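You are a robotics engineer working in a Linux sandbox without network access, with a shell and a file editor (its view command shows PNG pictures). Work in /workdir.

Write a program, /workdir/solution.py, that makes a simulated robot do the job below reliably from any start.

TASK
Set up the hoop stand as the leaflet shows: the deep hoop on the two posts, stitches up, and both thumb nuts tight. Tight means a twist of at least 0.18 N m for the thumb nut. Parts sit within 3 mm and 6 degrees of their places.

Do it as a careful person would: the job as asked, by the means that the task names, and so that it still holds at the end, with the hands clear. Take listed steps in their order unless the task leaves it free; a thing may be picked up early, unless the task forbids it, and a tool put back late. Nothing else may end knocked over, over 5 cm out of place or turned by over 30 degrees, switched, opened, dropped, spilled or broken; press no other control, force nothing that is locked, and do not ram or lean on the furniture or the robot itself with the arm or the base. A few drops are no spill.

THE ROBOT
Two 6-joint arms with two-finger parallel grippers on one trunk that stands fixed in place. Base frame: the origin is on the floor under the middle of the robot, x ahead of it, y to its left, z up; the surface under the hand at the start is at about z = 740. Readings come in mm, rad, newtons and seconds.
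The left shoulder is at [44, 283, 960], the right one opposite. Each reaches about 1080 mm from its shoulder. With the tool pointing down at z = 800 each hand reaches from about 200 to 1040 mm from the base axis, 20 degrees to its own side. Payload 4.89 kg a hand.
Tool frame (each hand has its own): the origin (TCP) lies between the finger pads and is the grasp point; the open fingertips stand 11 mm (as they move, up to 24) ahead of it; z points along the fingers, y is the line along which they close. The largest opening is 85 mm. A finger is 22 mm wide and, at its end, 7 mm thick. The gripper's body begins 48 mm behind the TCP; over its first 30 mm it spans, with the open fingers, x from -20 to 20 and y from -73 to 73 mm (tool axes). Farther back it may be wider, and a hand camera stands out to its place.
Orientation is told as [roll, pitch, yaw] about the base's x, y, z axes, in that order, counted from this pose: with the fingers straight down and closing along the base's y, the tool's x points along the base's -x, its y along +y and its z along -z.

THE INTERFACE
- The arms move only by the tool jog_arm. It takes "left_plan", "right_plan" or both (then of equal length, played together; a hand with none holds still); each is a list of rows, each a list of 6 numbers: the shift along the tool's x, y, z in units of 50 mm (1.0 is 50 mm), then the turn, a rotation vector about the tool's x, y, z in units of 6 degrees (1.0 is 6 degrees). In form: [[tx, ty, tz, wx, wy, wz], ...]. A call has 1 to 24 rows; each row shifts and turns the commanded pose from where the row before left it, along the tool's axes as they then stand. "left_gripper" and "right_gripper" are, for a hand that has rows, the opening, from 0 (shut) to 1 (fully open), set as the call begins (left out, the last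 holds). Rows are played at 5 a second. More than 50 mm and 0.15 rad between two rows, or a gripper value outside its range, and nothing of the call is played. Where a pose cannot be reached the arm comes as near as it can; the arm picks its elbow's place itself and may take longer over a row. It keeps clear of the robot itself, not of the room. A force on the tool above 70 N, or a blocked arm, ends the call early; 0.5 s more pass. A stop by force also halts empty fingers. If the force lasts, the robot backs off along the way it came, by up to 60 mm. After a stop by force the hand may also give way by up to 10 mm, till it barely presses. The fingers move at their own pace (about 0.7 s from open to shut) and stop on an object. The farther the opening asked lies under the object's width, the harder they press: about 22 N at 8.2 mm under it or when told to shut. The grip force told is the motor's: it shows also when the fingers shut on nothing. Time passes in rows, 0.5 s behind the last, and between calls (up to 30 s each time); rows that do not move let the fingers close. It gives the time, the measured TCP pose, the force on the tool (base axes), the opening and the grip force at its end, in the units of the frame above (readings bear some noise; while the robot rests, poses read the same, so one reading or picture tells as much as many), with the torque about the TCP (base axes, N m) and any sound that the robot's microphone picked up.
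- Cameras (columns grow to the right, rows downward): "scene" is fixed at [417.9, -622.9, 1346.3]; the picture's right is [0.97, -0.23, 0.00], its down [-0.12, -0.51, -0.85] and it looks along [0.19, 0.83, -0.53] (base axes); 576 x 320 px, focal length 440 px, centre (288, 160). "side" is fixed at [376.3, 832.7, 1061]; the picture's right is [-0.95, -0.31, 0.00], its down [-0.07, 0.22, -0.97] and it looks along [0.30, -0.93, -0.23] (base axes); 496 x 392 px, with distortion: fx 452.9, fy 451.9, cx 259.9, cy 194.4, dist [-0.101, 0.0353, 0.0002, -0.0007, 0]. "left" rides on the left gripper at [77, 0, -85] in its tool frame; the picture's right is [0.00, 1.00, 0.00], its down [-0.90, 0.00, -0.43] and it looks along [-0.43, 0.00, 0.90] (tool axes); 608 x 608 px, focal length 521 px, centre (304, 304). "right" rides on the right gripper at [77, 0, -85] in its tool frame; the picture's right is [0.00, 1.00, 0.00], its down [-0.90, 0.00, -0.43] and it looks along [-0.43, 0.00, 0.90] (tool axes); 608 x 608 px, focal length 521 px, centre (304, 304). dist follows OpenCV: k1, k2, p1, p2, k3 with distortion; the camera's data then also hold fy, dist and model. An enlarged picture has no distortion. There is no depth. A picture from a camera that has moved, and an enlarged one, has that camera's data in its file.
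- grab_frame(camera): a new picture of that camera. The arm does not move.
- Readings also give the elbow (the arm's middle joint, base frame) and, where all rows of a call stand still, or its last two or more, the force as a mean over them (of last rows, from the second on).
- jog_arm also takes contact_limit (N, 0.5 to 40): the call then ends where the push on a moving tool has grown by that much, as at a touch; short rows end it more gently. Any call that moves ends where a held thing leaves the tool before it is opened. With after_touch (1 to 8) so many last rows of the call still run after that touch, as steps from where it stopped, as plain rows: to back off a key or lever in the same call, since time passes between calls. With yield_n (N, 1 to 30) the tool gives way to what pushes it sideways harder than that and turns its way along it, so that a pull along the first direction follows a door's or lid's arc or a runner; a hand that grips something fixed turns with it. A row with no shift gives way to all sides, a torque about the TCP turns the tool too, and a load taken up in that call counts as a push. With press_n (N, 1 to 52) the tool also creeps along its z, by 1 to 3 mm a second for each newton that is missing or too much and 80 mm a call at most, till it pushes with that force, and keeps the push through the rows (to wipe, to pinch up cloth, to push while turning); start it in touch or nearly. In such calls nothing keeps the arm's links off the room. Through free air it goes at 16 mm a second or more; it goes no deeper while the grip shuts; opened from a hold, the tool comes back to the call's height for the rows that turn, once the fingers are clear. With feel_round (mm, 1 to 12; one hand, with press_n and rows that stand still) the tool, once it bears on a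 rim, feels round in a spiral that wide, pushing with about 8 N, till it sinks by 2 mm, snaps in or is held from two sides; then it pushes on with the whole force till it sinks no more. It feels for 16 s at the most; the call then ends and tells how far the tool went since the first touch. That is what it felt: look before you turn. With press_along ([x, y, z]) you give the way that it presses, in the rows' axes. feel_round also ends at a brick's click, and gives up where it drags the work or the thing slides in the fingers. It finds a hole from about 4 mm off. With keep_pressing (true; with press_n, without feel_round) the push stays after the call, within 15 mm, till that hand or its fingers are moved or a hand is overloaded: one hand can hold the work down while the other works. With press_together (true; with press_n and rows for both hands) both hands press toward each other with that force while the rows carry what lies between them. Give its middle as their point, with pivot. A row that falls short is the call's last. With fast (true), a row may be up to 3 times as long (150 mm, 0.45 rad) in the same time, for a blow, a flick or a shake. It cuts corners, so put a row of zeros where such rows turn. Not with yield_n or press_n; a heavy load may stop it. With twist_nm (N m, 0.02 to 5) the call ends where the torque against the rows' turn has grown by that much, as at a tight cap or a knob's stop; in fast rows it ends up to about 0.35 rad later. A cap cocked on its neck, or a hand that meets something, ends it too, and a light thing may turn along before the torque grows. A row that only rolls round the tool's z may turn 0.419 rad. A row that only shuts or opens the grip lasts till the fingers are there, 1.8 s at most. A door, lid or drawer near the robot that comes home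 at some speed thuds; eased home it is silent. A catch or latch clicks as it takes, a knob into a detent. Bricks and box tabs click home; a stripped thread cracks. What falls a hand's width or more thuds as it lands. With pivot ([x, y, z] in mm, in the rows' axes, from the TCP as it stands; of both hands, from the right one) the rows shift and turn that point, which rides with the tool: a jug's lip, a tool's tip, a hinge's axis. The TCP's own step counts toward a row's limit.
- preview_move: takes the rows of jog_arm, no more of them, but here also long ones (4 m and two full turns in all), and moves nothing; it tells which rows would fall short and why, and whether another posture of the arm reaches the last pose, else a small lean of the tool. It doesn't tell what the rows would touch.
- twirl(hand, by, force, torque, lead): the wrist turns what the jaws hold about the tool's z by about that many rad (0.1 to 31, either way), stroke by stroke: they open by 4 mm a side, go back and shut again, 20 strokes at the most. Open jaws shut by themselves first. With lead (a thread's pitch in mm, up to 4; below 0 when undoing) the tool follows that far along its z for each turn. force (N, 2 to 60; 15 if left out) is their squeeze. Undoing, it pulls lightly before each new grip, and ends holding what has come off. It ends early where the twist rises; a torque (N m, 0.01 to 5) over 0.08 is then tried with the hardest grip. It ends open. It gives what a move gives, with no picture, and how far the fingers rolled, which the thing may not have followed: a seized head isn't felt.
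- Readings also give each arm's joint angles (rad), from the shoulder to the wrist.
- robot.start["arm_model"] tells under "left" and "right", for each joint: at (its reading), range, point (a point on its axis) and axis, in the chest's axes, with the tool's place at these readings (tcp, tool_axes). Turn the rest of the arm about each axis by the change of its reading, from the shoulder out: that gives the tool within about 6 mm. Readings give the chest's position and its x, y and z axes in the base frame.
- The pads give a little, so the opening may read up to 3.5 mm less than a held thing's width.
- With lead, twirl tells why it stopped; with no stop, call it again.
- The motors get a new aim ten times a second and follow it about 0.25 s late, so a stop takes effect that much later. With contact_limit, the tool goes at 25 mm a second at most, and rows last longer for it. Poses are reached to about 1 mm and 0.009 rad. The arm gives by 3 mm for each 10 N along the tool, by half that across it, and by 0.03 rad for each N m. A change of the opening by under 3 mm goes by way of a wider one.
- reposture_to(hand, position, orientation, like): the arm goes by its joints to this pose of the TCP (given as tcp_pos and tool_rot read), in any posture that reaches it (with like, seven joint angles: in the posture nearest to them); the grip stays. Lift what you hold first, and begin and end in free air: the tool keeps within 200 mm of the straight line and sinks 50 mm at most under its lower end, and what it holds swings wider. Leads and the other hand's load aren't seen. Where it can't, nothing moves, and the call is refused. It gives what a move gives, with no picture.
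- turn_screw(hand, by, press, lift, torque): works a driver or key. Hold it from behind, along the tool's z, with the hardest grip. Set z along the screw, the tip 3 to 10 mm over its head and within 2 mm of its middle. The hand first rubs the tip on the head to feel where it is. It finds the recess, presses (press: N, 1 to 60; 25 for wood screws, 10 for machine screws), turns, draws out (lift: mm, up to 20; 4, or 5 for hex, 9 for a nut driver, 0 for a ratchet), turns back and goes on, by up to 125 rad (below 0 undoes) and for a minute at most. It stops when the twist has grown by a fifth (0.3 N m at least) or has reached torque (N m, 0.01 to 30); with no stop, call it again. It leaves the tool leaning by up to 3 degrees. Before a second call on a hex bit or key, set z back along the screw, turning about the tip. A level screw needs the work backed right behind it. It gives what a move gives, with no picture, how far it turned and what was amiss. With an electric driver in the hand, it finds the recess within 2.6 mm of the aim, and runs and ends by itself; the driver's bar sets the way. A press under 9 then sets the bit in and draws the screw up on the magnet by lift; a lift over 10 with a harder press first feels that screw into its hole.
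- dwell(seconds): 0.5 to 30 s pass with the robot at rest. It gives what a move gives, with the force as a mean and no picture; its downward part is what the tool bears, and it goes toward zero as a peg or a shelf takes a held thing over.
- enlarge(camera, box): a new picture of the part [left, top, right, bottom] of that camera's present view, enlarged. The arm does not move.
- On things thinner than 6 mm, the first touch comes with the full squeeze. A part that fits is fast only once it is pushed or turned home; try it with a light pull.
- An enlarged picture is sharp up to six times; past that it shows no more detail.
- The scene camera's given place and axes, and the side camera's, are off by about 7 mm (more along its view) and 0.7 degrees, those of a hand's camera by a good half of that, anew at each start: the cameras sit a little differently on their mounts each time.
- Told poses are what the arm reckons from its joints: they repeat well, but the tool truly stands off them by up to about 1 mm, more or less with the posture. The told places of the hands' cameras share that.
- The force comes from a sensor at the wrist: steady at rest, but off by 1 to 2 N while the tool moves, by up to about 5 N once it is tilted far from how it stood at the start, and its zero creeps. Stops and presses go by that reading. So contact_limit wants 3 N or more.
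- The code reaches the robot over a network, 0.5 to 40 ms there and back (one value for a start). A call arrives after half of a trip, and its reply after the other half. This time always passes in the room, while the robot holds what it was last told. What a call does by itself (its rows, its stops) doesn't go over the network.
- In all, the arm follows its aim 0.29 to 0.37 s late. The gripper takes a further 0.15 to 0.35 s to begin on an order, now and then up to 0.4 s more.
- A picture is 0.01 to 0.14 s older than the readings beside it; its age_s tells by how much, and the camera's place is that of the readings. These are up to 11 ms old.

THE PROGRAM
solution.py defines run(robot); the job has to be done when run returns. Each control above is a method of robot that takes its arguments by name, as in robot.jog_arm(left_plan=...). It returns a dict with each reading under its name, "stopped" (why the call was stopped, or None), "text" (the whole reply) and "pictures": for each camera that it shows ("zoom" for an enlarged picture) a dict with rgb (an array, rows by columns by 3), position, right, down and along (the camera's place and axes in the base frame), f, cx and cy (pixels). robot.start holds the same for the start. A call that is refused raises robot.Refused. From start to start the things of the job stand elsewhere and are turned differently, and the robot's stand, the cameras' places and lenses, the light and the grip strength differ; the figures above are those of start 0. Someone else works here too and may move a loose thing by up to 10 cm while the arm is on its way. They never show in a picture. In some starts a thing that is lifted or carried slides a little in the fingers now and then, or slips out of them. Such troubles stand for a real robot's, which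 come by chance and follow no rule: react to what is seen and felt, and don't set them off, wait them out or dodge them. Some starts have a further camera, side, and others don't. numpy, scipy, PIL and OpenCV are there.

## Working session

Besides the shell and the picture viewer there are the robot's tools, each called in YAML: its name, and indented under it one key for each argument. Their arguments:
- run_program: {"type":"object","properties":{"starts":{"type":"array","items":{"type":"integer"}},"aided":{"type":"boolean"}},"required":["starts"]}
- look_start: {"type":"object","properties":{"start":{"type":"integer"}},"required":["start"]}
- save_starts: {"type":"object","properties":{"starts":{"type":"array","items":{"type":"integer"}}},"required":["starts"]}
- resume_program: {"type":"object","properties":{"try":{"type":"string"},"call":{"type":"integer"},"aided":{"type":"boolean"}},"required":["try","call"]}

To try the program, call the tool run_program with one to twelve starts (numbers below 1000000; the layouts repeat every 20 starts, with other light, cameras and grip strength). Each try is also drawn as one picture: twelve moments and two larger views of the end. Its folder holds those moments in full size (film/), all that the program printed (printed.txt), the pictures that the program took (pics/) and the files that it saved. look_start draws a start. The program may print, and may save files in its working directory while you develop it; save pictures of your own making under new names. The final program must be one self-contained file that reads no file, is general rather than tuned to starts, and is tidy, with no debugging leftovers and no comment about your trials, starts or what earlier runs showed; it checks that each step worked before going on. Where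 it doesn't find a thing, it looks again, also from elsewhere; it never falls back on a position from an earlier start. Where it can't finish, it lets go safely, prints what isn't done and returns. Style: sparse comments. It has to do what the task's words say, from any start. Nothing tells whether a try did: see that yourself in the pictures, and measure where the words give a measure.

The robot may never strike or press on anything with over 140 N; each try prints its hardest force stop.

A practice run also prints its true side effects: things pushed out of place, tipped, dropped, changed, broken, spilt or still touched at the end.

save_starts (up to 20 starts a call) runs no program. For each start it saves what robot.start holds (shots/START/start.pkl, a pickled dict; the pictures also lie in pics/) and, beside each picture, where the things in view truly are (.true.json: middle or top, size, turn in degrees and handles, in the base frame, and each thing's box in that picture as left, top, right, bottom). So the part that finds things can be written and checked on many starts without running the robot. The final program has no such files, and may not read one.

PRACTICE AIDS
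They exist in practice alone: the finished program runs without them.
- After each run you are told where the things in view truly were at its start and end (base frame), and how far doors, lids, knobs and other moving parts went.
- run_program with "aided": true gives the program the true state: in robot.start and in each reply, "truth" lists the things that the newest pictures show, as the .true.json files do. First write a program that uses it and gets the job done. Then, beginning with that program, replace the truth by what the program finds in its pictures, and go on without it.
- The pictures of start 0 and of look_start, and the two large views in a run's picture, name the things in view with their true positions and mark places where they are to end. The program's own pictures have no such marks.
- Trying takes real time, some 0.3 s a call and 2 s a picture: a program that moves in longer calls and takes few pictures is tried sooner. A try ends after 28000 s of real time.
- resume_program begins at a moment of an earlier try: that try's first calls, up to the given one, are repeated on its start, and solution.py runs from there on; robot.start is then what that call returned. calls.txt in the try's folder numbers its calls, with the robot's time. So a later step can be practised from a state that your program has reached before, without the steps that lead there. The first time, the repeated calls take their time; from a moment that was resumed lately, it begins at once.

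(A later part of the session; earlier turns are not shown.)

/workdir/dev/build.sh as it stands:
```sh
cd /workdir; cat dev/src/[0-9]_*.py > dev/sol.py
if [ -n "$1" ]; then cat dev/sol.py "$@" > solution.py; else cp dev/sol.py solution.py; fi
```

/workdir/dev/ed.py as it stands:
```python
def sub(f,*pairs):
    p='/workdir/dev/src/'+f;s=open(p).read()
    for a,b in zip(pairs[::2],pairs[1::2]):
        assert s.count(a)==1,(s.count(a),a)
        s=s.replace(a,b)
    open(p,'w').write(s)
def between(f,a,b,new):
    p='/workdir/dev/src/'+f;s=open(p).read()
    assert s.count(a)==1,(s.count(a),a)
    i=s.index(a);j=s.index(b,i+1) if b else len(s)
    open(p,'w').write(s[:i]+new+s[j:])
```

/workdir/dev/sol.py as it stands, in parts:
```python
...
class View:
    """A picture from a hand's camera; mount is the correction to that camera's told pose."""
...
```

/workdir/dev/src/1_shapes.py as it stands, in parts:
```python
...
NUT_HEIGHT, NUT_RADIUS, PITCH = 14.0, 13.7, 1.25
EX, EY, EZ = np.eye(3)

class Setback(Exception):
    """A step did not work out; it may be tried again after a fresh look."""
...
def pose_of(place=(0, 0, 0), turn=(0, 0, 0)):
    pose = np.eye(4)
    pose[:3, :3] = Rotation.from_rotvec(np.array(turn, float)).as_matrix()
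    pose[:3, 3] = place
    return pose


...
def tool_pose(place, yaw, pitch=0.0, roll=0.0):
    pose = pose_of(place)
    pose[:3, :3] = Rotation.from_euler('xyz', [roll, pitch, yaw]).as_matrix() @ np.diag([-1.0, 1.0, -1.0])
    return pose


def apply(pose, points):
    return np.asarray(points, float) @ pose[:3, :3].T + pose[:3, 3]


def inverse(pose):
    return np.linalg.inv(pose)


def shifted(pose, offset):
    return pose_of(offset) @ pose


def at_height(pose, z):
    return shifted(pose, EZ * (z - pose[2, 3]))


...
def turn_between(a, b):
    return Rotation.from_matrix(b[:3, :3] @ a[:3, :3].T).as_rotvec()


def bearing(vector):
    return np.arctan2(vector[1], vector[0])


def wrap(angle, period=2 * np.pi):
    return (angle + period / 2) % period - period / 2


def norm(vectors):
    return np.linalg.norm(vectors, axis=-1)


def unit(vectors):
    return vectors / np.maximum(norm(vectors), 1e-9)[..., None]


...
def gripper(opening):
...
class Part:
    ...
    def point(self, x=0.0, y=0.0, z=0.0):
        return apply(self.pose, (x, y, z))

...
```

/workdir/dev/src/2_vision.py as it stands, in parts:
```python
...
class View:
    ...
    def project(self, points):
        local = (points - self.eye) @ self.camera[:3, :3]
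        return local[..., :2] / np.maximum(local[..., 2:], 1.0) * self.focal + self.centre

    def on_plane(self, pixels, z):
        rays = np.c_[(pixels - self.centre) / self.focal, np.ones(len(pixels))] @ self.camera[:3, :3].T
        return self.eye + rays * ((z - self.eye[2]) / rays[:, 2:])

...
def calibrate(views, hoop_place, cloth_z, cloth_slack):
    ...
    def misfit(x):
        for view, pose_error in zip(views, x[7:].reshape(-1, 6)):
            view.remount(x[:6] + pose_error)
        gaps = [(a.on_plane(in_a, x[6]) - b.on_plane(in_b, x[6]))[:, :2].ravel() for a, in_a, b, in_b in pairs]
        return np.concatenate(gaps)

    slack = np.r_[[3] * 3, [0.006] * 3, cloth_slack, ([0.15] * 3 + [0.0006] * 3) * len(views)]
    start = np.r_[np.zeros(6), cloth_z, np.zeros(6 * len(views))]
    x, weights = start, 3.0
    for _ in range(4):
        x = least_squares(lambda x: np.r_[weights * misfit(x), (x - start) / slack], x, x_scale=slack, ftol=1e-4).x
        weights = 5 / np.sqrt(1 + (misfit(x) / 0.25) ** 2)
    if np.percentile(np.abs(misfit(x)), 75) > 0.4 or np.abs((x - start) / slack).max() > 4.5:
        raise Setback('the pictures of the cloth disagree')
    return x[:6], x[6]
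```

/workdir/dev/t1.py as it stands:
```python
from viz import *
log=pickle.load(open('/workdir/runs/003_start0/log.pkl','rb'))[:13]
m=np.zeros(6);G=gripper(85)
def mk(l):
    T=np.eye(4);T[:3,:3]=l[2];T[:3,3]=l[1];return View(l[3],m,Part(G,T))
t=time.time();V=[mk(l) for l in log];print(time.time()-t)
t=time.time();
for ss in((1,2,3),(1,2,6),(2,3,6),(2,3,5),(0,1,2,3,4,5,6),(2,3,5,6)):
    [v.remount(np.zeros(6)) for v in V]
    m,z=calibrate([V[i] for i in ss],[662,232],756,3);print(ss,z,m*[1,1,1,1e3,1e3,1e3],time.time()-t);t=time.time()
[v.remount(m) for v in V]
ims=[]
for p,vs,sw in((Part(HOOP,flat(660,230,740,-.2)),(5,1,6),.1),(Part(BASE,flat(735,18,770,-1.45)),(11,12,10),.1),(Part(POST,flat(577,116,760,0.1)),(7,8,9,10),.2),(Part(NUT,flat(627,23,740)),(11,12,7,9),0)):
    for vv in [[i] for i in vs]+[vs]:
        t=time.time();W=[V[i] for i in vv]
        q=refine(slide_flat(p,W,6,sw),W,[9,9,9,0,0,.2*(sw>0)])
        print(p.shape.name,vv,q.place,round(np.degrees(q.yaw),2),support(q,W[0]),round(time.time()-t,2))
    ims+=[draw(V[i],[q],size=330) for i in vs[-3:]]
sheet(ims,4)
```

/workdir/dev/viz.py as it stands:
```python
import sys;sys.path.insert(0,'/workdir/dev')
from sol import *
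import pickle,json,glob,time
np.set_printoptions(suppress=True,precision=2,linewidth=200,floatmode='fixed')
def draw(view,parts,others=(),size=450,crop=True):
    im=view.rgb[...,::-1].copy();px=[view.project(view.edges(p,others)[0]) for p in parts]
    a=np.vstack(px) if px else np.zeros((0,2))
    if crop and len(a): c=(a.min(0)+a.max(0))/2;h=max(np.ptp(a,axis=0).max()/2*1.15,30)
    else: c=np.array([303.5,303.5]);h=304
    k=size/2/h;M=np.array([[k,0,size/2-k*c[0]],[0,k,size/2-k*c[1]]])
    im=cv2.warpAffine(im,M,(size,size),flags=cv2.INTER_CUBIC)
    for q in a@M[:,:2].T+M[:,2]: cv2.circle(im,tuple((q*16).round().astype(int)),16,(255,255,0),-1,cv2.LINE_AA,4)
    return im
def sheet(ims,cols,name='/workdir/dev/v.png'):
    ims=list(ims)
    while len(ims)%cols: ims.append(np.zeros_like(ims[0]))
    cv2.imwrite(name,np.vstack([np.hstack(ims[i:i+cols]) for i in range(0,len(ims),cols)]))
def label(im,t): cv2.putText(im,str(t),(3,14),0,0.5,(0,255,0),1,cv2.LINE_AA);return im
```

View /workdir/dev/v.png

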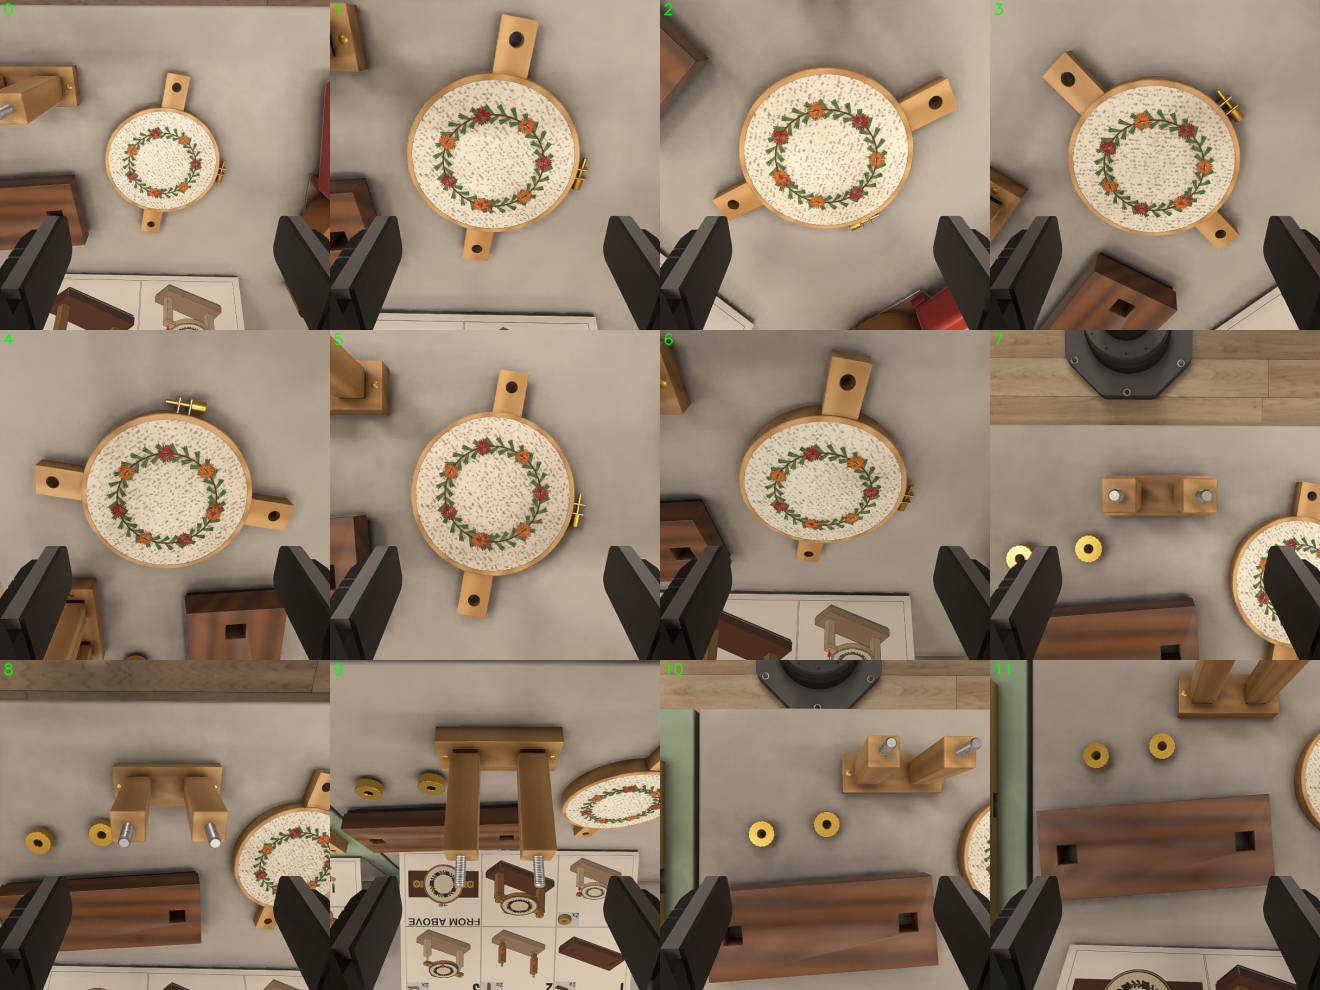

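```bash
cd /workdir/dev; python3 - <<'E'
from ed import *
sub('2_vision.py',"""        gaps = [(a.on_plane(in_a, x[6]) - b.on_plane(in_b, x[6]))[:, :2].ravel() for a, in_a, b, in_b in pairs]
        return np.concatenate(gaps)
""","""        gaps = [np.r_[b.project(a.on_plane(in_a, x[6])) - in_b, a.project(b.on_plane(in_b, x[6])) - in_a]
                for a, in_a, b, in_b in pairs]
        return np.concatenate(gaps).ravel()
""","x, weights = start, 3.0","x, weights = start, 0.5",
"weights = 5 / np.sqrt(1 + (misfit(x) / 0.25) ** 2)","weights = 1.5 / np.sqrt(1 + (misfit(x) / 0.6) ** 2)",
"75) > 0.4 or","75) > 1.0 or","ftol=1e-4","ftol=1e-6")
E
sh build.sh; python3 t1.py
```

```text
0.7964637279510498
(1, 2, 3) 756.0578159004835 [-3.70  0.05  0.08  1.40  4.20  3.63] 0.3786733150482178
(1, 2, 6) 756.9203189672352 [-3.81  0.52 -0.08  2.47  4.87 -0.69] 0.31641077995300293
(2, 3, 6) 756.8515814356545 [-3.85  0.51 -0.05  2.03  5.27  0.27] 0.32468438148498535
(2, 3, 5) 755.6312548566431 [-3.90 -0.19 -0.31  1.16  5.13  2.94] 0.35231971740722656
(0, 1, 2, 3, 4, 5, 6) 756.2419240150821 [-4.07  0.11  2.48  1.59  6.48 -0.76] 1.570389747619629
(2, 3, 5, 6) 756.2359268939712 [-4.01  0.16  0.36  1.77  5.87  0.09] 0.5308704376220703
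hoop [5] [661.79 231.87 741.11] -9.77 [0.97 0.97 0.95] 0.1
hoop [1] [660.89 231.89 740.72] -9.81 [0.96 0.97 0.96] 0.1
hoop [6] [660.58 231.70 740.66] -9.77 [0.86 0.99 0.94] 0.11
hoop (5, 1, 6) [661.17 231.85 740.24] -9.78 [0.74 0.58 0.95] 0.29
base [11] [733.09  15.63 771.32] -85.64 [1.00 1.00 0.97] 0.05
base [12] [732.43  15.26 770.91] -85.74 [0.98 1.00 0.95] 0.06
base [10] [733.40  15.48 770.77] -85.7 [1.00 1.00 0.94] 0.05
base (11, 12, 10) [733.04  15.44 770.90] -85.68 [0.96 1.00 0.97] 0.15
post [7] [575.07 118.41 762.44] -0.12 [0.89 1.00 0.96] 0.04
post [8] [574.38 118.60 761.26] 0.14 [0.88 1.00 0.98] 0.04
post [9] [573.04 118.32 760.50] 0.11 [0.75  nan 0.93] 0.04
post [10] [575.02 118.87 761.23] 0.1 [0.87 0.88 0.99] 0.03
post (7, 8, 9, 10) [574.98 118.77 760.21] -0.34 [0.91 1.00 0.97] 0.15
thumb nut [11] [625.89  22.07 731.86] 0.0 [0.78 1.00 0.97] 0.01
thumb nut [12] [628.06  21.81 733.25] -0.0 [1.00 1.00 0.93] 0.01
thumb nut [7] [630.47  19.16 731.83] 0.0 [0.75 1.00 0.94] 0.01
thumb nut [9] [631.25  20.21 737.29] -0.0 [0.97 0.50 0.94] 0.01
thumb nut (11, 12, 7, 9) [628.05  21.45 739.44] -0.0 [0.55 1.00 0.89] 0.03
```

```bash
cd /workdir; python3 - <<'E'
import pickle,json,numpy as np
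for s in (0,3,7,12):
    d=pickle.load(open(f'shots/{s}/start.pkl','rb'))
    print(d['chest position'],d['chest axes'],d['left_tcp_pos'],d['right_tcp_pos'],d['left_tool_rot'],d['right_tool_rot'])
print(json.dumps(d['arm_model']['left'])[:1200])
t=json.load(open('shots/0/pics/000_scene.true.json'))
for x in t['things']: print(x)
E
```

```text
[-0.1, -0.0, 960.0] [[1.0, 0.0, 0.0], [0.0, 1.0, 0.0], [0.0, 0.0, 1.0]] [510.5, 231.5, 1063.9] [518.9, -212.0, 1084.5] [0.0, 0.0, 0.0] [0.0, 0.0, 0.0]
[-0.1, -0.0, 960.1] [[1.0, 0.0, 0.0], [0.0, 1.0, 0.0], [0.0, 0.0, 1.0]] [528.8, 185.1, 1007.3] [632.3, -375.1, 989.6] [0.0, 0.0, 0.0] [0.0, 0.0, 0.0]
[0.0, -0.0, 960.1] [[1.0, 0.0004, 0.0], [-0.0004, 1.0, 0.0], [0.0, 0.0, 1.0]] [688.7, 170.7, 993.2] [709.2, -351.0, 1022.8] [0.0, 0.0, 0.0] [-0.003, -0.002, 0.002]
[-0.3, -0.0, 959.9] [[1.0, 0.0, 0.0], [0.0, 1.0, 0.0], [0.0, 0.0, 1.0]] [560.6, 220.5, 1022.6] [540.1, -149.9, 1070.0] [0.0, 0.002, 0.0] [0.0, 0.0, 0.0]
{"at": [0.12776, 0.1138, 0.0, 1.76174, 1.87448, 1.57062, 0.12706], "range": [[-2.96706, 2.96706], [-1.65806, 1.95477], [0.0, 0.0], [0.03491, 2.86234], [-1.15192, 4.76475], [-2.96706, 2.96706], [-3.05433, 3.05433]], "point": [[60.0, 420.0, 0.0], [42.4, 283.1, 0.0], [42.4, 283.1, 0.0], [107.0, 406.9, 422.2], [477.9, 359.3, 304.6], [461.7, 233.3, 304.6], [560.8, 220.5, 204.5]], "axis": [[0.0, 0.0, -1.0], [0.1274, 0.9918, 0.0], [0.0, 0.0, 0.0], [0.1274, 0.9918, 0.0], [-0.1274, -0.9918, 0.0], [0.9918, -0.1274, -0.0011], [0.0011, 0.0, 1.0]], "slides": [false, false, false, false, false, false, false], "tcp": [560.6, 220.5, 62.5], "tool_axes": [[-1.0, 0.0006, 0.0011], [0.0006, 1.0, 0.0], [-0.0011, 0.0, -1.0]]}
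{'name': 'hoop stand base', 'centre': [733.0, 15.0, 755.0], 'size': [230.0, 90.0, 30.0], 'yaw': -86.0, 'tilt': 0, 'foot_top_z': [740.0, 770.0], 'box': [326, 187, 418, 276]}
{'name': 'square post', 'centre': [575.0, 118.0, 803.0], 'size': [24.0, 24.0, 127.0], 'yaw': -90.0, 'tilt': 0, 'foot_top_z': [740.0, 867.0], 'box': [274, 163, 288, 211]}
{'name': 'square post', 'centre': [575.0, 62.0, 803.0], 'size': [24.0, 24.0, 127.0], 'yaw': -90.0, 'tilt': 0, 'foot_top_z': [740.0, 867.0], 'box': [280, 178, 294, 228]}
{'name': 'deep embroidery hoop', 'centre': [663.0, 236.0, 748.0], 'size': [202.0, 143.0, 17.0], 'yaw': -10.0, 'tilt': 0, 'foot_top_z': [740.0, 757.0], 'box': [264, 162, 348, 196]}
{'name': 'thumb nut', 'centre': [629.0, 21.0, 747.0], 'size': [28.0, 27.0, 14.0], 'yaw': 81.0, 'tilt': 0, 'foot_top_z': [740.0, 754.0], 'box': [310, 229, 324, 242]}
{'name': 'thumb nut', 'centre': [639.0, -48.0, 747.0], 'size': [28.0, 27.0, 14.0], 'yaw': 84.0, 'tilt': 0, 'foot_top_z': [740.0, 754.0], 'box': [325, 252, 340, 266]}
{'name': 'bearing ring', 'centre': [565.0, -310.0, 745.0], 'size': [32.0, 30.0, 10.0], 'yaw': -90.0, 'tilt': 0, 'foot_top_z': [740.0, 750.0]}
{'name': 'notched arm', 'centre': [690.0, -227.0, 750.0], 'size': [260.0, 26.0, 20.0], 'yaw': 180.0, 'tilt': 0, 'foot_top_z': [740.0, 760.0], 'box': [409, 308, 478, 320]}
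{'name': 'notched arm', 'centre': [690.0, -169.0, 750.0], 'size': [260.0, 26.0, 20.0], 'yaw': -180.0, 'tilt': 180, 'foot_top_z': [740.0, 760.0], 'box': [307, 282, 458, 320]}
{'name': 'bearing ring', 'centre': [565.0, -380.0, 745.0], 'size': [32.0, 30.0, 10.0], 'yaw': -90.0, 'tilt': 0, 'foot_top_z': [740.0, 750.0]}
{'name': 'swift knob', 'centre': [565.0, -453.0, 752.0], 'size': [30.0, 30.0, 25.0], 'yaw': -90.0, 'tilt': 0, 'foot_top_z': [740.0, 765.0]}
{'name': 'swift foot', 'centre': [735.0, -395.0, 789.0], 'size': [124.0, 124.0, 99.0], 'yaw': -90.0, 'tilt': 0, 'foot_top_z': [740.0, 839.0]}
{'name': 'red tape gun', 'centre': [714.0, 452.0, 769.0], 'size': [307.0, 125.0, 58.0], 'yaw': 10.0, 'tilt': 0, 'foot_top_z': [740.0, 798.0], 'handles': [[625.0, 419.0, 769.0]], 'box': [254, 108, 362, 145]}
```

```bash
cd /workdir; cat > dev/src/4_hands.py <<'E'


# ---------------------------------------------------------------- the hands

class Rig:
    """The robot and its newest readings."""

    def __init__(self, robot):
        self.robot, self.readings = robot, robot.start

    def ask(self, control, **arguments):
        try:
            return getattr(self.robot, control)(**arguments)
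        except self.robot.Refused as refusal:
            raise Setback(f'{control} was refused: {refusal}') from None

    def act(self, control, **arguments):
        self.readings = self.ask(control, **arguments)
        return self.readings['stopped']


class Hand:
    CAMERA = np.array([76.7, 0, -84.8])
    GAZE = np.array([-0.43, 0, 0.903])

    def __init__(self, rig, side):
        self.rig, self.side = rig, side
        self.sign = 1 if side == 'left' else -1
        self.shoulder = np.add(rig.readings['chest position'], rig.readings['arm_model'][side]['point'][0])
        self.aim = self.pose
        self.mount, self.calibrated = np.zeros(6), False

    def reading(self, name):
        return np.array(self.rig.readings[f'{self.side}_{name}'], float)

    @property
    def pose(self):
        return tool_pose(self.reading('tcp_pos'), *self.reading('tool_rot')[::-1])

    @property
    def width(self):
        return float(self.reading('gripper_width'))

    def posture(self, pose):
        """The bearing of the arm's plane, and how far its two long links stretch (817 at most)."""
        wrist = pose[:3, 3] - 242 * pose[:3, 2] - self.shoulder
        distance = max(norm(wrist[:2]), 135)
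        azimuth = bearing(wrist) + self.sign * np.arcsin(134 / distance)
        outward = unit(np.array([-pose[2, 2], pose[:2, 2] @ (np.cos(azimuth), np.sin(azimuth))]))
        return azimuth, norm(np.array([np.sqrt(distance ** 2 - 134 ** 2), wrist[2]]) - 100 * outward)

    def heading(self, place):
        return self.posture(tool_pose(place, 0))[0]

    def reaches(self, *poses, roll=2.8):
        postures = [(pose, *self.posture(pose)) for pose in poses]
        return all(250 < stretch < 805 and abs(wrap(bearing(-pose[:3, 0]) - azimuth)) < roll
                   for pose, azimuth, stretch in postures)

    def coordinates(self, pose):
        """Place, yaw, pitch and roll, with the yaw counted so that the wrist never passes its stop."""
        roll, pitch, yaw = Rotation.from_matrix(pose[:3, :3] * (-1, 1, -1)).as_euler('xyz')
        azimuth = self.posture(pose)[0]
        return np.r_[pose[:3, 3], azimuth + wrap(yaw - azimuth), pitch, roll]

    def follow(self, poses, opening=None, **options):
        """Plays the poses as rows; returns why the arm stopped short, or None."""
        if opening is not None:
            options[f'{self.side}_gripper'] = opening / OPEN
        for first in range(0, len(poses), 24):
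            rows = []
            for pose in poses[first:first + 24]:
                step, self.aim = inverse(self.aim) @ pose, pose
                rows.append(np.r_[step[:3, 3] / 50, turn_between(np.eye(4), step) / np.radians(6)].tolist())
            stopped = self.rig.act('jog_arm', **{f'{self.side}_plan': rows}, **options)
            if stopped or 'press_n' in options:
                self.aim = self.pose
            if stopped:
                return stopped
        return None

    def line(self, goal, stride, eased=True):
        start, end = self.coordinates(self.aim), self.coordinates(goal)
        length = max(norm((end - start)[:3]), 340 * np.abs((end - start)[3:]).sum())
        shares = np.linspace(0, 1, int(length * (np.pi / 2 if eased else 1) / stride) + 2)[1:]
        shares = (1 - np.cos(np.pi * shares)) / 2 if eased else shares
        return [tool_pose(c[:3], *c[3:]) for c in start + np.outer(shares, end - start)]

    def move(self, goal, opening=None, stride=48.0):
        stopped = self.follow(self.line(goal, stride), opening)
        if stopped:
            raise Setback(f'the {self.side} hand was {stopped}')
        if norm(self.pose[:3, 3] - goal[:3, 3]) > 2.5 or norm(turn_between(self.pose, goal)) > 0.02:
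            self.aim = self.pose
            self.follow(self.line(goal, stride))

    def feel(self, goal, limit=4.0):
        """Moves slowly toward the goal; tells whether something was touched on the way."""
        return bool(self.follow(self.line(goal, 5.0, False), contact_limit=limit))

    def settle(self, goal, point):
        """Goes to the goal, making up for the joints' play as it shows at the given point."""
        self.move(goal, stride=20.0)
        local = apply(inverse(goal), point)
        for _ in range(4):
            error = point - apply(self.pose, local)
            if norm(error[:2]) < 0.25:
                break
            self.follow([shifted(self.aim, 0.8 * error * (1, 1, 0))])

    def rise(self, height):
        if self.aim[2, 3] < height - 1:
            self.move(at_height(self.aim, height), stride=25.0)

    def travel(self, goal, height=CLEAR, opening=None, stride=48.0):
        """Goes to the goal by a way that keeps at least that height."""
        self.rise(height)
        self.move(at_height(goal, max(height, goal[2, 3])), opening, stride)
        if goal[2, 3] < height:
            self.move(goal, stride=25.0)

    def grip(self, opening):
        self.follow([self.aim] * 3, opening)

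    def park(self):
        home = tool_pose((430, self.sign * 480, 1050), 0)
        if norm(self.aim[:3, 3] - home[:3, 3]) > 20:
            self.travel(home, 1000, OPEN)

    def vantage(self, point, distance, yaw, pitch=0.0):
        """The tool pose that puts the point in the middle of the camera's picture."""
        pose = tool_pose(point, yaw, pitch)
        return pose @ pose_of(-self.CAMERA - distance * self.GAZE)

    def look(self):
        picture = self.rig.ask('grab_frame', camera=self.side)['pictures'][self.side]
        return View(picture, self.mount, Part(gripper(self.width), self.pose))
E
cd dev; python3 - <<'E'
from ed import *
sub('1_shapes.py',"EX, EY, EZ = np.eye(3)","OPEN = 85.0\nCLEAR = 920.0\nEX, EY, EZ = np.eye(3)")
E
cat > dbg.py <<'E'


# ======== DEBUG (development builds only)
import pickle as _pk, time as _tm
_LOG = []
_TRUTH = {}
def note(*a):
    with open('log.txt', 'a') as f:
        with np.printoptions(suppress=True, precision=2, linewidth=200):
            print(*a, file=f)
_ask = Rig.ask
_N = [0]
def _ask2(self, control, **k):
    try:
        r = _ask(self, control, **k)
    except Setback as e:
        note('REFUSED', control, e); raise
    _N[0] += 1
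    self.last = r
    if 'clock' in r and 'left_tcp_pos' in r:
        h = k.get('hand') or ('left' if 'left_plan' in k else 'right')
        note('  #%d' % _N[0], control, h[0], len(k.get(h + '_plan', [])), {a: (round(b, 2) if isinstance(b, float) else b) for a, b in k.items() if 'plan' not in a and a != 'hand'},
             't', r['clock'], r[h + '_tcp_pos'], r[h + '_tool_rot'], 'F', r[h + '_contact_force'], 'T', r[h + '_torque'], 'w', r[h + '_gripper_width'], r[h + '_gripper_force'],
             'STOP ' + r['stopped'] if r['stopped'] else '', {a: b for a, b in r.items() if a not in _K and a not in self.robot.start} or '')
    return r
_K = {'stopped', 'text', 'pictures', 'truth'}
Rig.ask = _ask2
_vinit = View.__init__
_RIG = []
_rinit = Rig.__init__
def _rinit2(self, robot):
    _rinit(self, robot); _RIG.append(self)
Rig.__init__ = _rinit2
def _vinit2(self, picture, mount, fingers):
    _vinit(self, picture, mount, fingers)
    self.index = len(_LOG); _LOG.append(1)
    last = _RIG[0].last
    side = [s for s in ('left', 'right') if norm(np.array(_RIG[0].readings[s + '_tcp_pos']) - fingers.place) < 1][0]
    pic = dict(picture); pic['rgb'] = cv2.imencode('.jpg', self.rgb[..., ::-1], [cv2.IMWRITE_JPEG_QUALITY, 98, cv2.IMWRITE_JPEG_SAMPLING_FACTOR, cv2.IMWRITE_JPEG_SAMPLING_FACTOR_444])[1]
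    with open('views.pkl', 'ab') as f:
        _pk.dump(dict(pic=pic, mount=np.array(mount), pose=fingers.pose, side=side, width=_RIG[0].readings[side + '_gripper_width'], truth=last.get('truth'), call=_N[0]), f)
    note('  view', self.index, side)
View.__init__ = _vinit2
E
cat > x_collect.py <<'E'

def run(robot):
    rig = Rig(robot)
    L, R = Hand(rig, 'left'), Hand(rig, 'right')
    def truth(name):
        t = robot.grab_frame(camera='scene')['truth']
        t = t['things'] if isinstance(t, dict) else t
        return [np.array(x['centre']) for x in t if x['name'] == name]
    for x in (455, 655):
        for h, y in ((L, 240), (R, -100)):
            h.travel(tool_pose((x, y, 1110), 0, 0.15), opening=OPEN)
        for h in (L, R): h.look()
    R.park()
    def cal(h, c):
        y0 = h.heading(c)
        for dist, yaw, pitch, side in ((340, -0.8, 0.1, 60), (340, 0.8, 0.1, -60), (260, 0.8, 0.0, 30), (260, 0, -0.25, 0), (260, -0.8, 0.0, -30)):
            p = h.vantage(c, dist, y0 + yaw, pitch) @ pose_of((0, side, 0))
            p = at_height(p, max(p[2, 3], 905))
            while not h.reaches(p): p = shifted(p, 10 * unit((h.shoulder - p[:3, 3]) * (1, 1, 0)))
            h.move(p); h.look()
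    def look(h, c, d=300, pitch=0.1):
        p = h.vantage(c, d, h.heading(c), pitch); p = at_height(p, max(p[2, 3], 905))
        while not h.reaches(p): p = shifted(p, 10 * unit((h.shoulder - p[:3, 3]) * (1, 1, 0)))
        h.move(p); h.look()
    cal(L, truth('deep embroidery hoop')[0] * (1, 1, 0) + (0, 0, 756))
    look(L, np.mean(truth('square post'), 0))
    L.park()
    R.travel(tool_pose((550, -100, 1000), 0))
    cal(R, truth('hoop stand base')[0] * (1, 1, 0) + (0, 0, 770))
    for c in truth('thumb nut'): look(R, c, 250)
    R.park()
E
sh build.sh dev/dbg.py dev/x_collect.py; python3 -c "
import json
for s in range(20):
    t=json.load(open(f'/workdir/shots/{s}/pics/000_scene.true.json'))['things']
    print(s,[sum(x['name']==n for x in t) for n in ('hoop stand base','square post','deep embroidery hoop','thumb nut')],end='; ')
"; grep -n truth /workdir/runs/003_start0/*.py | head -3; ls /workdir/runs/003_start0; df -h /workdir | tail -1
```

```text
0 [1, 2, 1, 2]; 1 [1, 2, 1, 2]; 2 [1, 2, 1, 2]; 3 [1, 2, 1, 2]; 4 [1, 2, 1, 2]; 5 [1, 2, 1, 2]; 6 [1, 2, 1, 2]; 7 [1, 2, 1, 2]; 8 [1, 2, 1, 2]; 9 [1, 2, 1, 2]; 10 [1, 2, 1, 2]; 11 [1, 2, 1, 2]; 12 [1, 2, 1, 2]; 13 [1, 2, 1, 2]; 14 [1, 2, 1, 2]; 15 [1, 2, 1, 2]; 16 [1, 2, 1, 2]; 17 [1, 2, 1, 2]; 18 [1, 2, 1, 2]; 19 [1, 2, 1, 2]; calls.txt
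film
film.png
log.pkl
pics
printed.txt
solution.py
/dev/vda        252G  1.6G   80G   2% /
```

run_program:
  starts: [1]
  aided: true

```text
start 1: the program ran to its end; ended at 63 s after 44 calls; force stops 0; side effects: none; picture: runs/009_start1/film.png
truly, at the start (base frame, mm): hoop stand base middle [551.0, -8.0, 755.0], turned 68.0 degrees; square post middle [425.0, 118.0, 803.0], turned -90.0 degrees; square post middle [425.0, 62.0, 803.0], turned -90.0 degrees; deep embroidery hoop middle [572.0, 263.0, 748.0], turned 4.0 degrees; thumb nut middle [367.0, 87.0, 747.0], turned 108.0 degrees; thumb nut middle [422.0, 190.0, 747.0], turned 24.0 degrees; red tape gun middle [564.0, 452.0, 769.0], turned 10.0 degrees; notched arm middle [540.0, -169.0, 750.0], turned -180.0 degrees; notched arm middle [540.0, -227.0, 750.0], turned 180.0 degrees; hoop stand leaflet middle [813.0, 118.0, 873.0], turned -93.0 degrees; skein swift leaflet middle [834.0, -375.0, 873.0], turned -90.0 degrees; swift foot middle [585.0, -395.0, 789.0], turned -90.0 degrees; brown carton right wall middle [520.0, 630.0, 744.0], turned to 2.0 degrees (shut 90.0, open 0.0); brown carton back top flap middle [604.0, 660.0, 751.0], turned to 0.0 degrees (shut 90.0, open 0.0)
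truly, at the end (base frame, mm): hoop stand base middle [551.0, -8.0, 755.0], turned 68.0 degrees; square post middle [425.0, 118.0, 803.0], turned -90.0 degrees; square post middle [425.0, 62.0, 803.0], turned -90.0 degrees; deep embroidery hoop middle [572.0, 263.0, 748.0], turned 4.0 degrees; thumb nut middle [367.0, 87.0, 747.0], turned 108.0 degrees; thumb nut middle [422.0, 190.0, 747.0], turned 24.0 degrees; swift peg middle [435.0, -575.0, 786.0], turned -90.0 degrees; swift peg middle [485.0, -575.0, 786.0], turned -90.0 degrees; swift peg middle [535.0, -575.0, 786.0], turned -90.0 degrees; swift knob middle [415.0, -453.0, 752.0], turned -90.0 degrees; swift peg middle [585.0, -575.0, 786.0], turned -90.0 degrees; bearing ring middle [415.0, -380.0, 745.0], turned -90.0 degrees; red tape gun middle [564.0, 452.0, 769.0], turned 10.0 degrees; swift foot middle [585.0, -395.0, 789.0], turned -90.0 degrees; brown carton back bottom flap middle [436.0, 660.0, 751.0], turned to 0.0 degrees (shut 90.0, open 0.0); bearing ring middle [415.0, -310.0, 745.0], turned -90.0 degrees
truly, parts that move: brown carton right wall turns from 90 (shut) to 0 (open) degrees: 2 at the start, 2 to 2 on the way, 2 at the end; brown carton back top flap turns from 90 (shut) to 0 (open) degrees: 0 at the start, 0 to 0 on the way, 0 at the end; brown carton back wall turns from 90 (shut) to 0 (open) degrees: 178 at the start, 178 to 178 on the way, 178 at the end; brown carton back bottom flap turns from 90 (shut) to 0 (open) degrees: 0 at the start, 0 to 0 on the way, 0 at the end
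```

```bash
cd /workdir; cut -c1-200 runs/009_start1/log.txt | head -24; cat >> dev/viz.py <<'E'
def load(run):
    out=[]
    with open(glob.glob(f'/workdir/runs/{int(run):03d}_*/views.pkl')[0],'rb') as f:
        while True:
            try: out.append(pickle.load(f))
            except EOFError: return out
def mkview(e,mount=None):
    pic=dict(e['pic']);pic['rgb']=cv2.imdecode(pic['rgb'],1)[...,::-1]
    return View(pic,e['mount'] if mount is None else mount,Part(gripper(e['width']),e['pose']))
def things(e,name):
    t=e['truth'];t=t['things'] if isinstance(t,dict) else t
    return [x for x in t if x['name']==name]
E
python3 - <<'E'
import sys;sys.path.insert(0,'/workdir/dev')
from viz import *
L=load(9)
sheet([label(draw(mkview(e),[],size=250),i) for i,e in enumerate(L)],6)
E
```

```text
  #1 jog_arm l 7 {'left_gripper': 1.0} t 2.1 [454.9, 240.3, 1109.6] [-0.003, 0.145, 0.0] F [0.6, 0.8, -0.7] T [-0.09, 0.11, 0.01] w 85.3 0.1  {"left joints allow a turn about the tool's z of": [3.142,
  #2 jog_arm r 9 {'right_gripper': 1.0} t 4.5 [454.6, -99.6, 1110.0] [-0.003, 0.149, -0.002] F [0.4, -0.2, 0.0] T [0.04, 0.06, 0.0] w 85.3 0.0  {"right joints allow a turn about the tool's z of": [2.6
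  view 0 left
  view 1 right
  #5 jog_arm l 7 {'left_gripper': 1.0} t 6.7 [654.9, 240.2, 1110.0] [-0.003, 0.149, 0.0] F [0.0, 0.5, -1.3] T [-0.07, 0.03, 0.01] w 85.3 0.0  {"left joints allow a turn about the tool's z of": [3.142,
  #6 jog_arm r 7 {'right_gripper': 1.0} t 8.8 [655.0, -100.2, 1109.6] [-0.002, 0.152, -0.002] F [-0.1, -0.9, -0.9] T [0.12, 0.01, -0.01] w 85.3 0.0  {"right joints allow a turn about the tool's z of":
  view 2 left
  view 3 right
  #9 jog_arm r 15 {'right_gripper': 1.0} t 12.7 [429.8, -479.8, 1049.6] [0.0, -0.002, 0.002] F [0.1, -0.1, 0.6] T [0.02, 0.01, 0.0] w 85.3 0.0  {"right joints allow a turn about the tool's z of": [3.4
  #10 jog_arm l 10 {} t 15.4 [585.4, 337.9, 984.0] [0.0, 0.099, -0.846] F [0.8, -0.1, -0.4] T [0.04, 0.1, 0.01] w 85.3 0.0  {"left joints allow a turn about the tool's z of": [2.094, -3.84]}
  view 4 left
  #12 jog_arm l 18 {} t 19.7 [578.6, 187.7, 983.2] [0.003, 0.096, 0.756] F [0.0, 1.0, -1.1] T [-0.14, 0.04, 0.02] w 85.3 0.1  {"left joints allow a turn about the tool's z of": [3.84, -2.094]}
  view 5 left
  #14 jog_arm l 4 {} t 21.3 [525.7, 261.0, 906.2] [-0.002, 0.0, 0.754] F [0.2, 0.1, -0.2] T [-0.01, 0.03, 0.0] w 85.3 0.0  {"left joints allow a turn about the tool's z of": [3.84, -2.094]}
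  view 6 left
  #16 jog_arm l 12 {} t 24.4 [501.4, 266.5, 904.8] [0.0, -0.25, -0.044] F [-0.2, 0.1, 0.7] T [-0.02, 0.0, -0.01] w 85.3 0.0  {"left joints allow a turn about the tool's z of": [2.967, -2.967]}
  view 7 left
  #18 jog_arm l 12 {} t 27.5 [526.1, 269.6, 905.4] [0.0, 0.002, -0.847] F [0.2, 1.3, 0.1] T [-0.16, 0.02, 0.0] w 85.3 0.1  {"left joints allow a turn about the tool's z of": [2.094, -3.84]}
  view 8 left
  #20 jog_arm l 8 {} t 29.8 [394.8, 105.7, 993.2] [-0.002, 0.099, -0.463] F [0.5, 1.0, -0.5] T [-0.12, 0.09, 0.01] w 85.3 0.1  {"left joints allow a turn about the tool's z of": [2.967, -2.967]}
  view 9 left
  #22 jog_arm l 1 {} t 30.7 [394.4, 105.2, 999.4] [-0.003, 0.099, -0.463] F [0.0, 1.2, -1.4] T [-0.15, 0.03, 0.01] w 85.3 0.0  {"left joints allow a turn about the tool's z of": [2.967, -2.967]}
  #23 jog_arm l 13 {'left_gripper': 1.0} t 34.0 [430.0, 481.0, 1050.2] [0.0, -0.002, 0.0] F [0.2, 0.2, -1.0] T [-0.03, 0.02, -0.01] w 85.3 0.1  {"left joints allow a turn about the tool's z of": [2.44
  #24 jog_arm r 14 {} t 37.4 [549.7, -99.4, 1000.0] [-0.003, -0.001, 0.002] F [-0.2, 0.1, -0.4] T [-0.01, -0.05, 0.01] w 85.3 0.1  {"right joints allow a turn about the tool's z of": [2.618, -3.316]}
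```

View /workdir/dev/v.png

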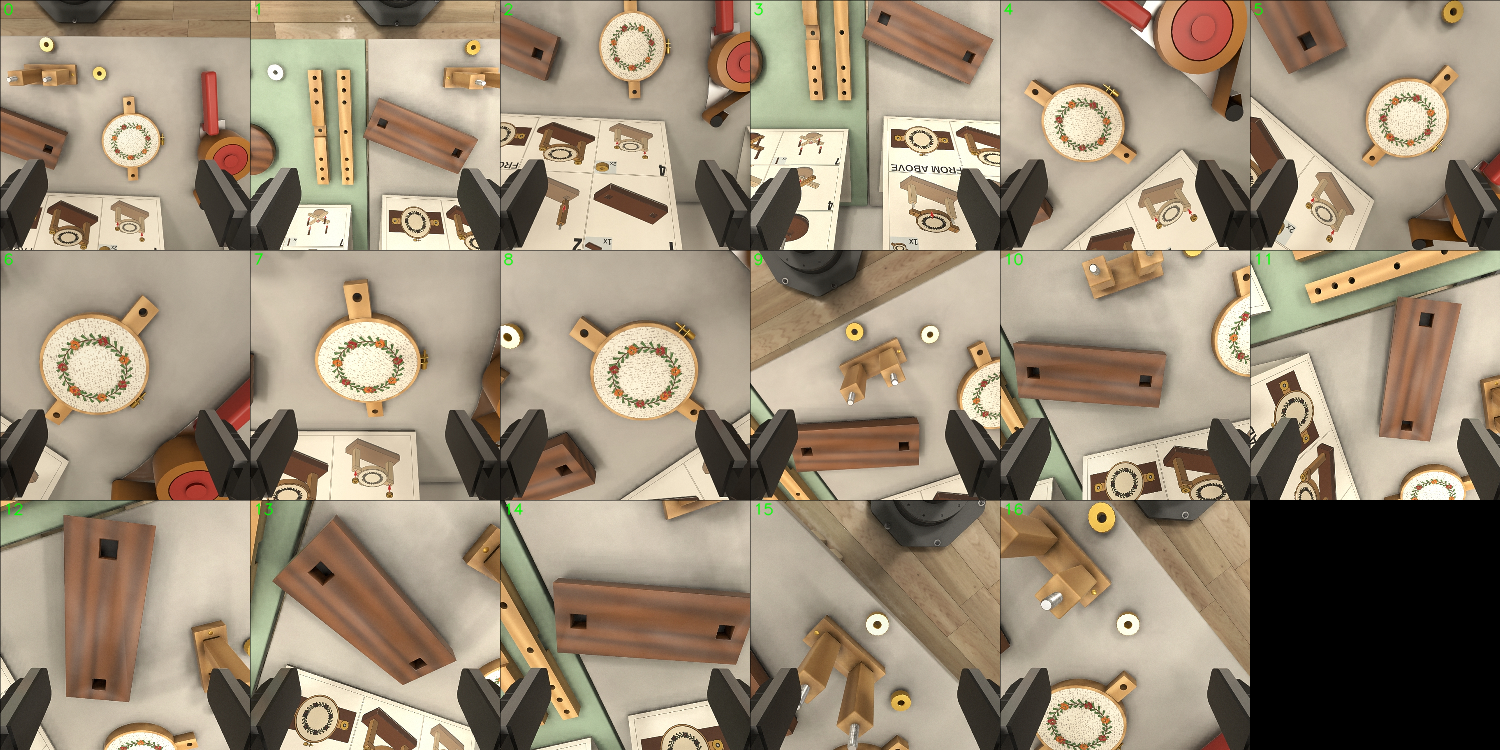

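```bash
cd /workdir; sed -i "s/if a not in _K and a not in self.robot.start}/if a not in _K and a not in self.robot.start and 'joints allow' not in a}/" dev/dbg.py; sh dev/build.sh dev/dbg.py dev/x_collect.py
```

```text
(no output)
```

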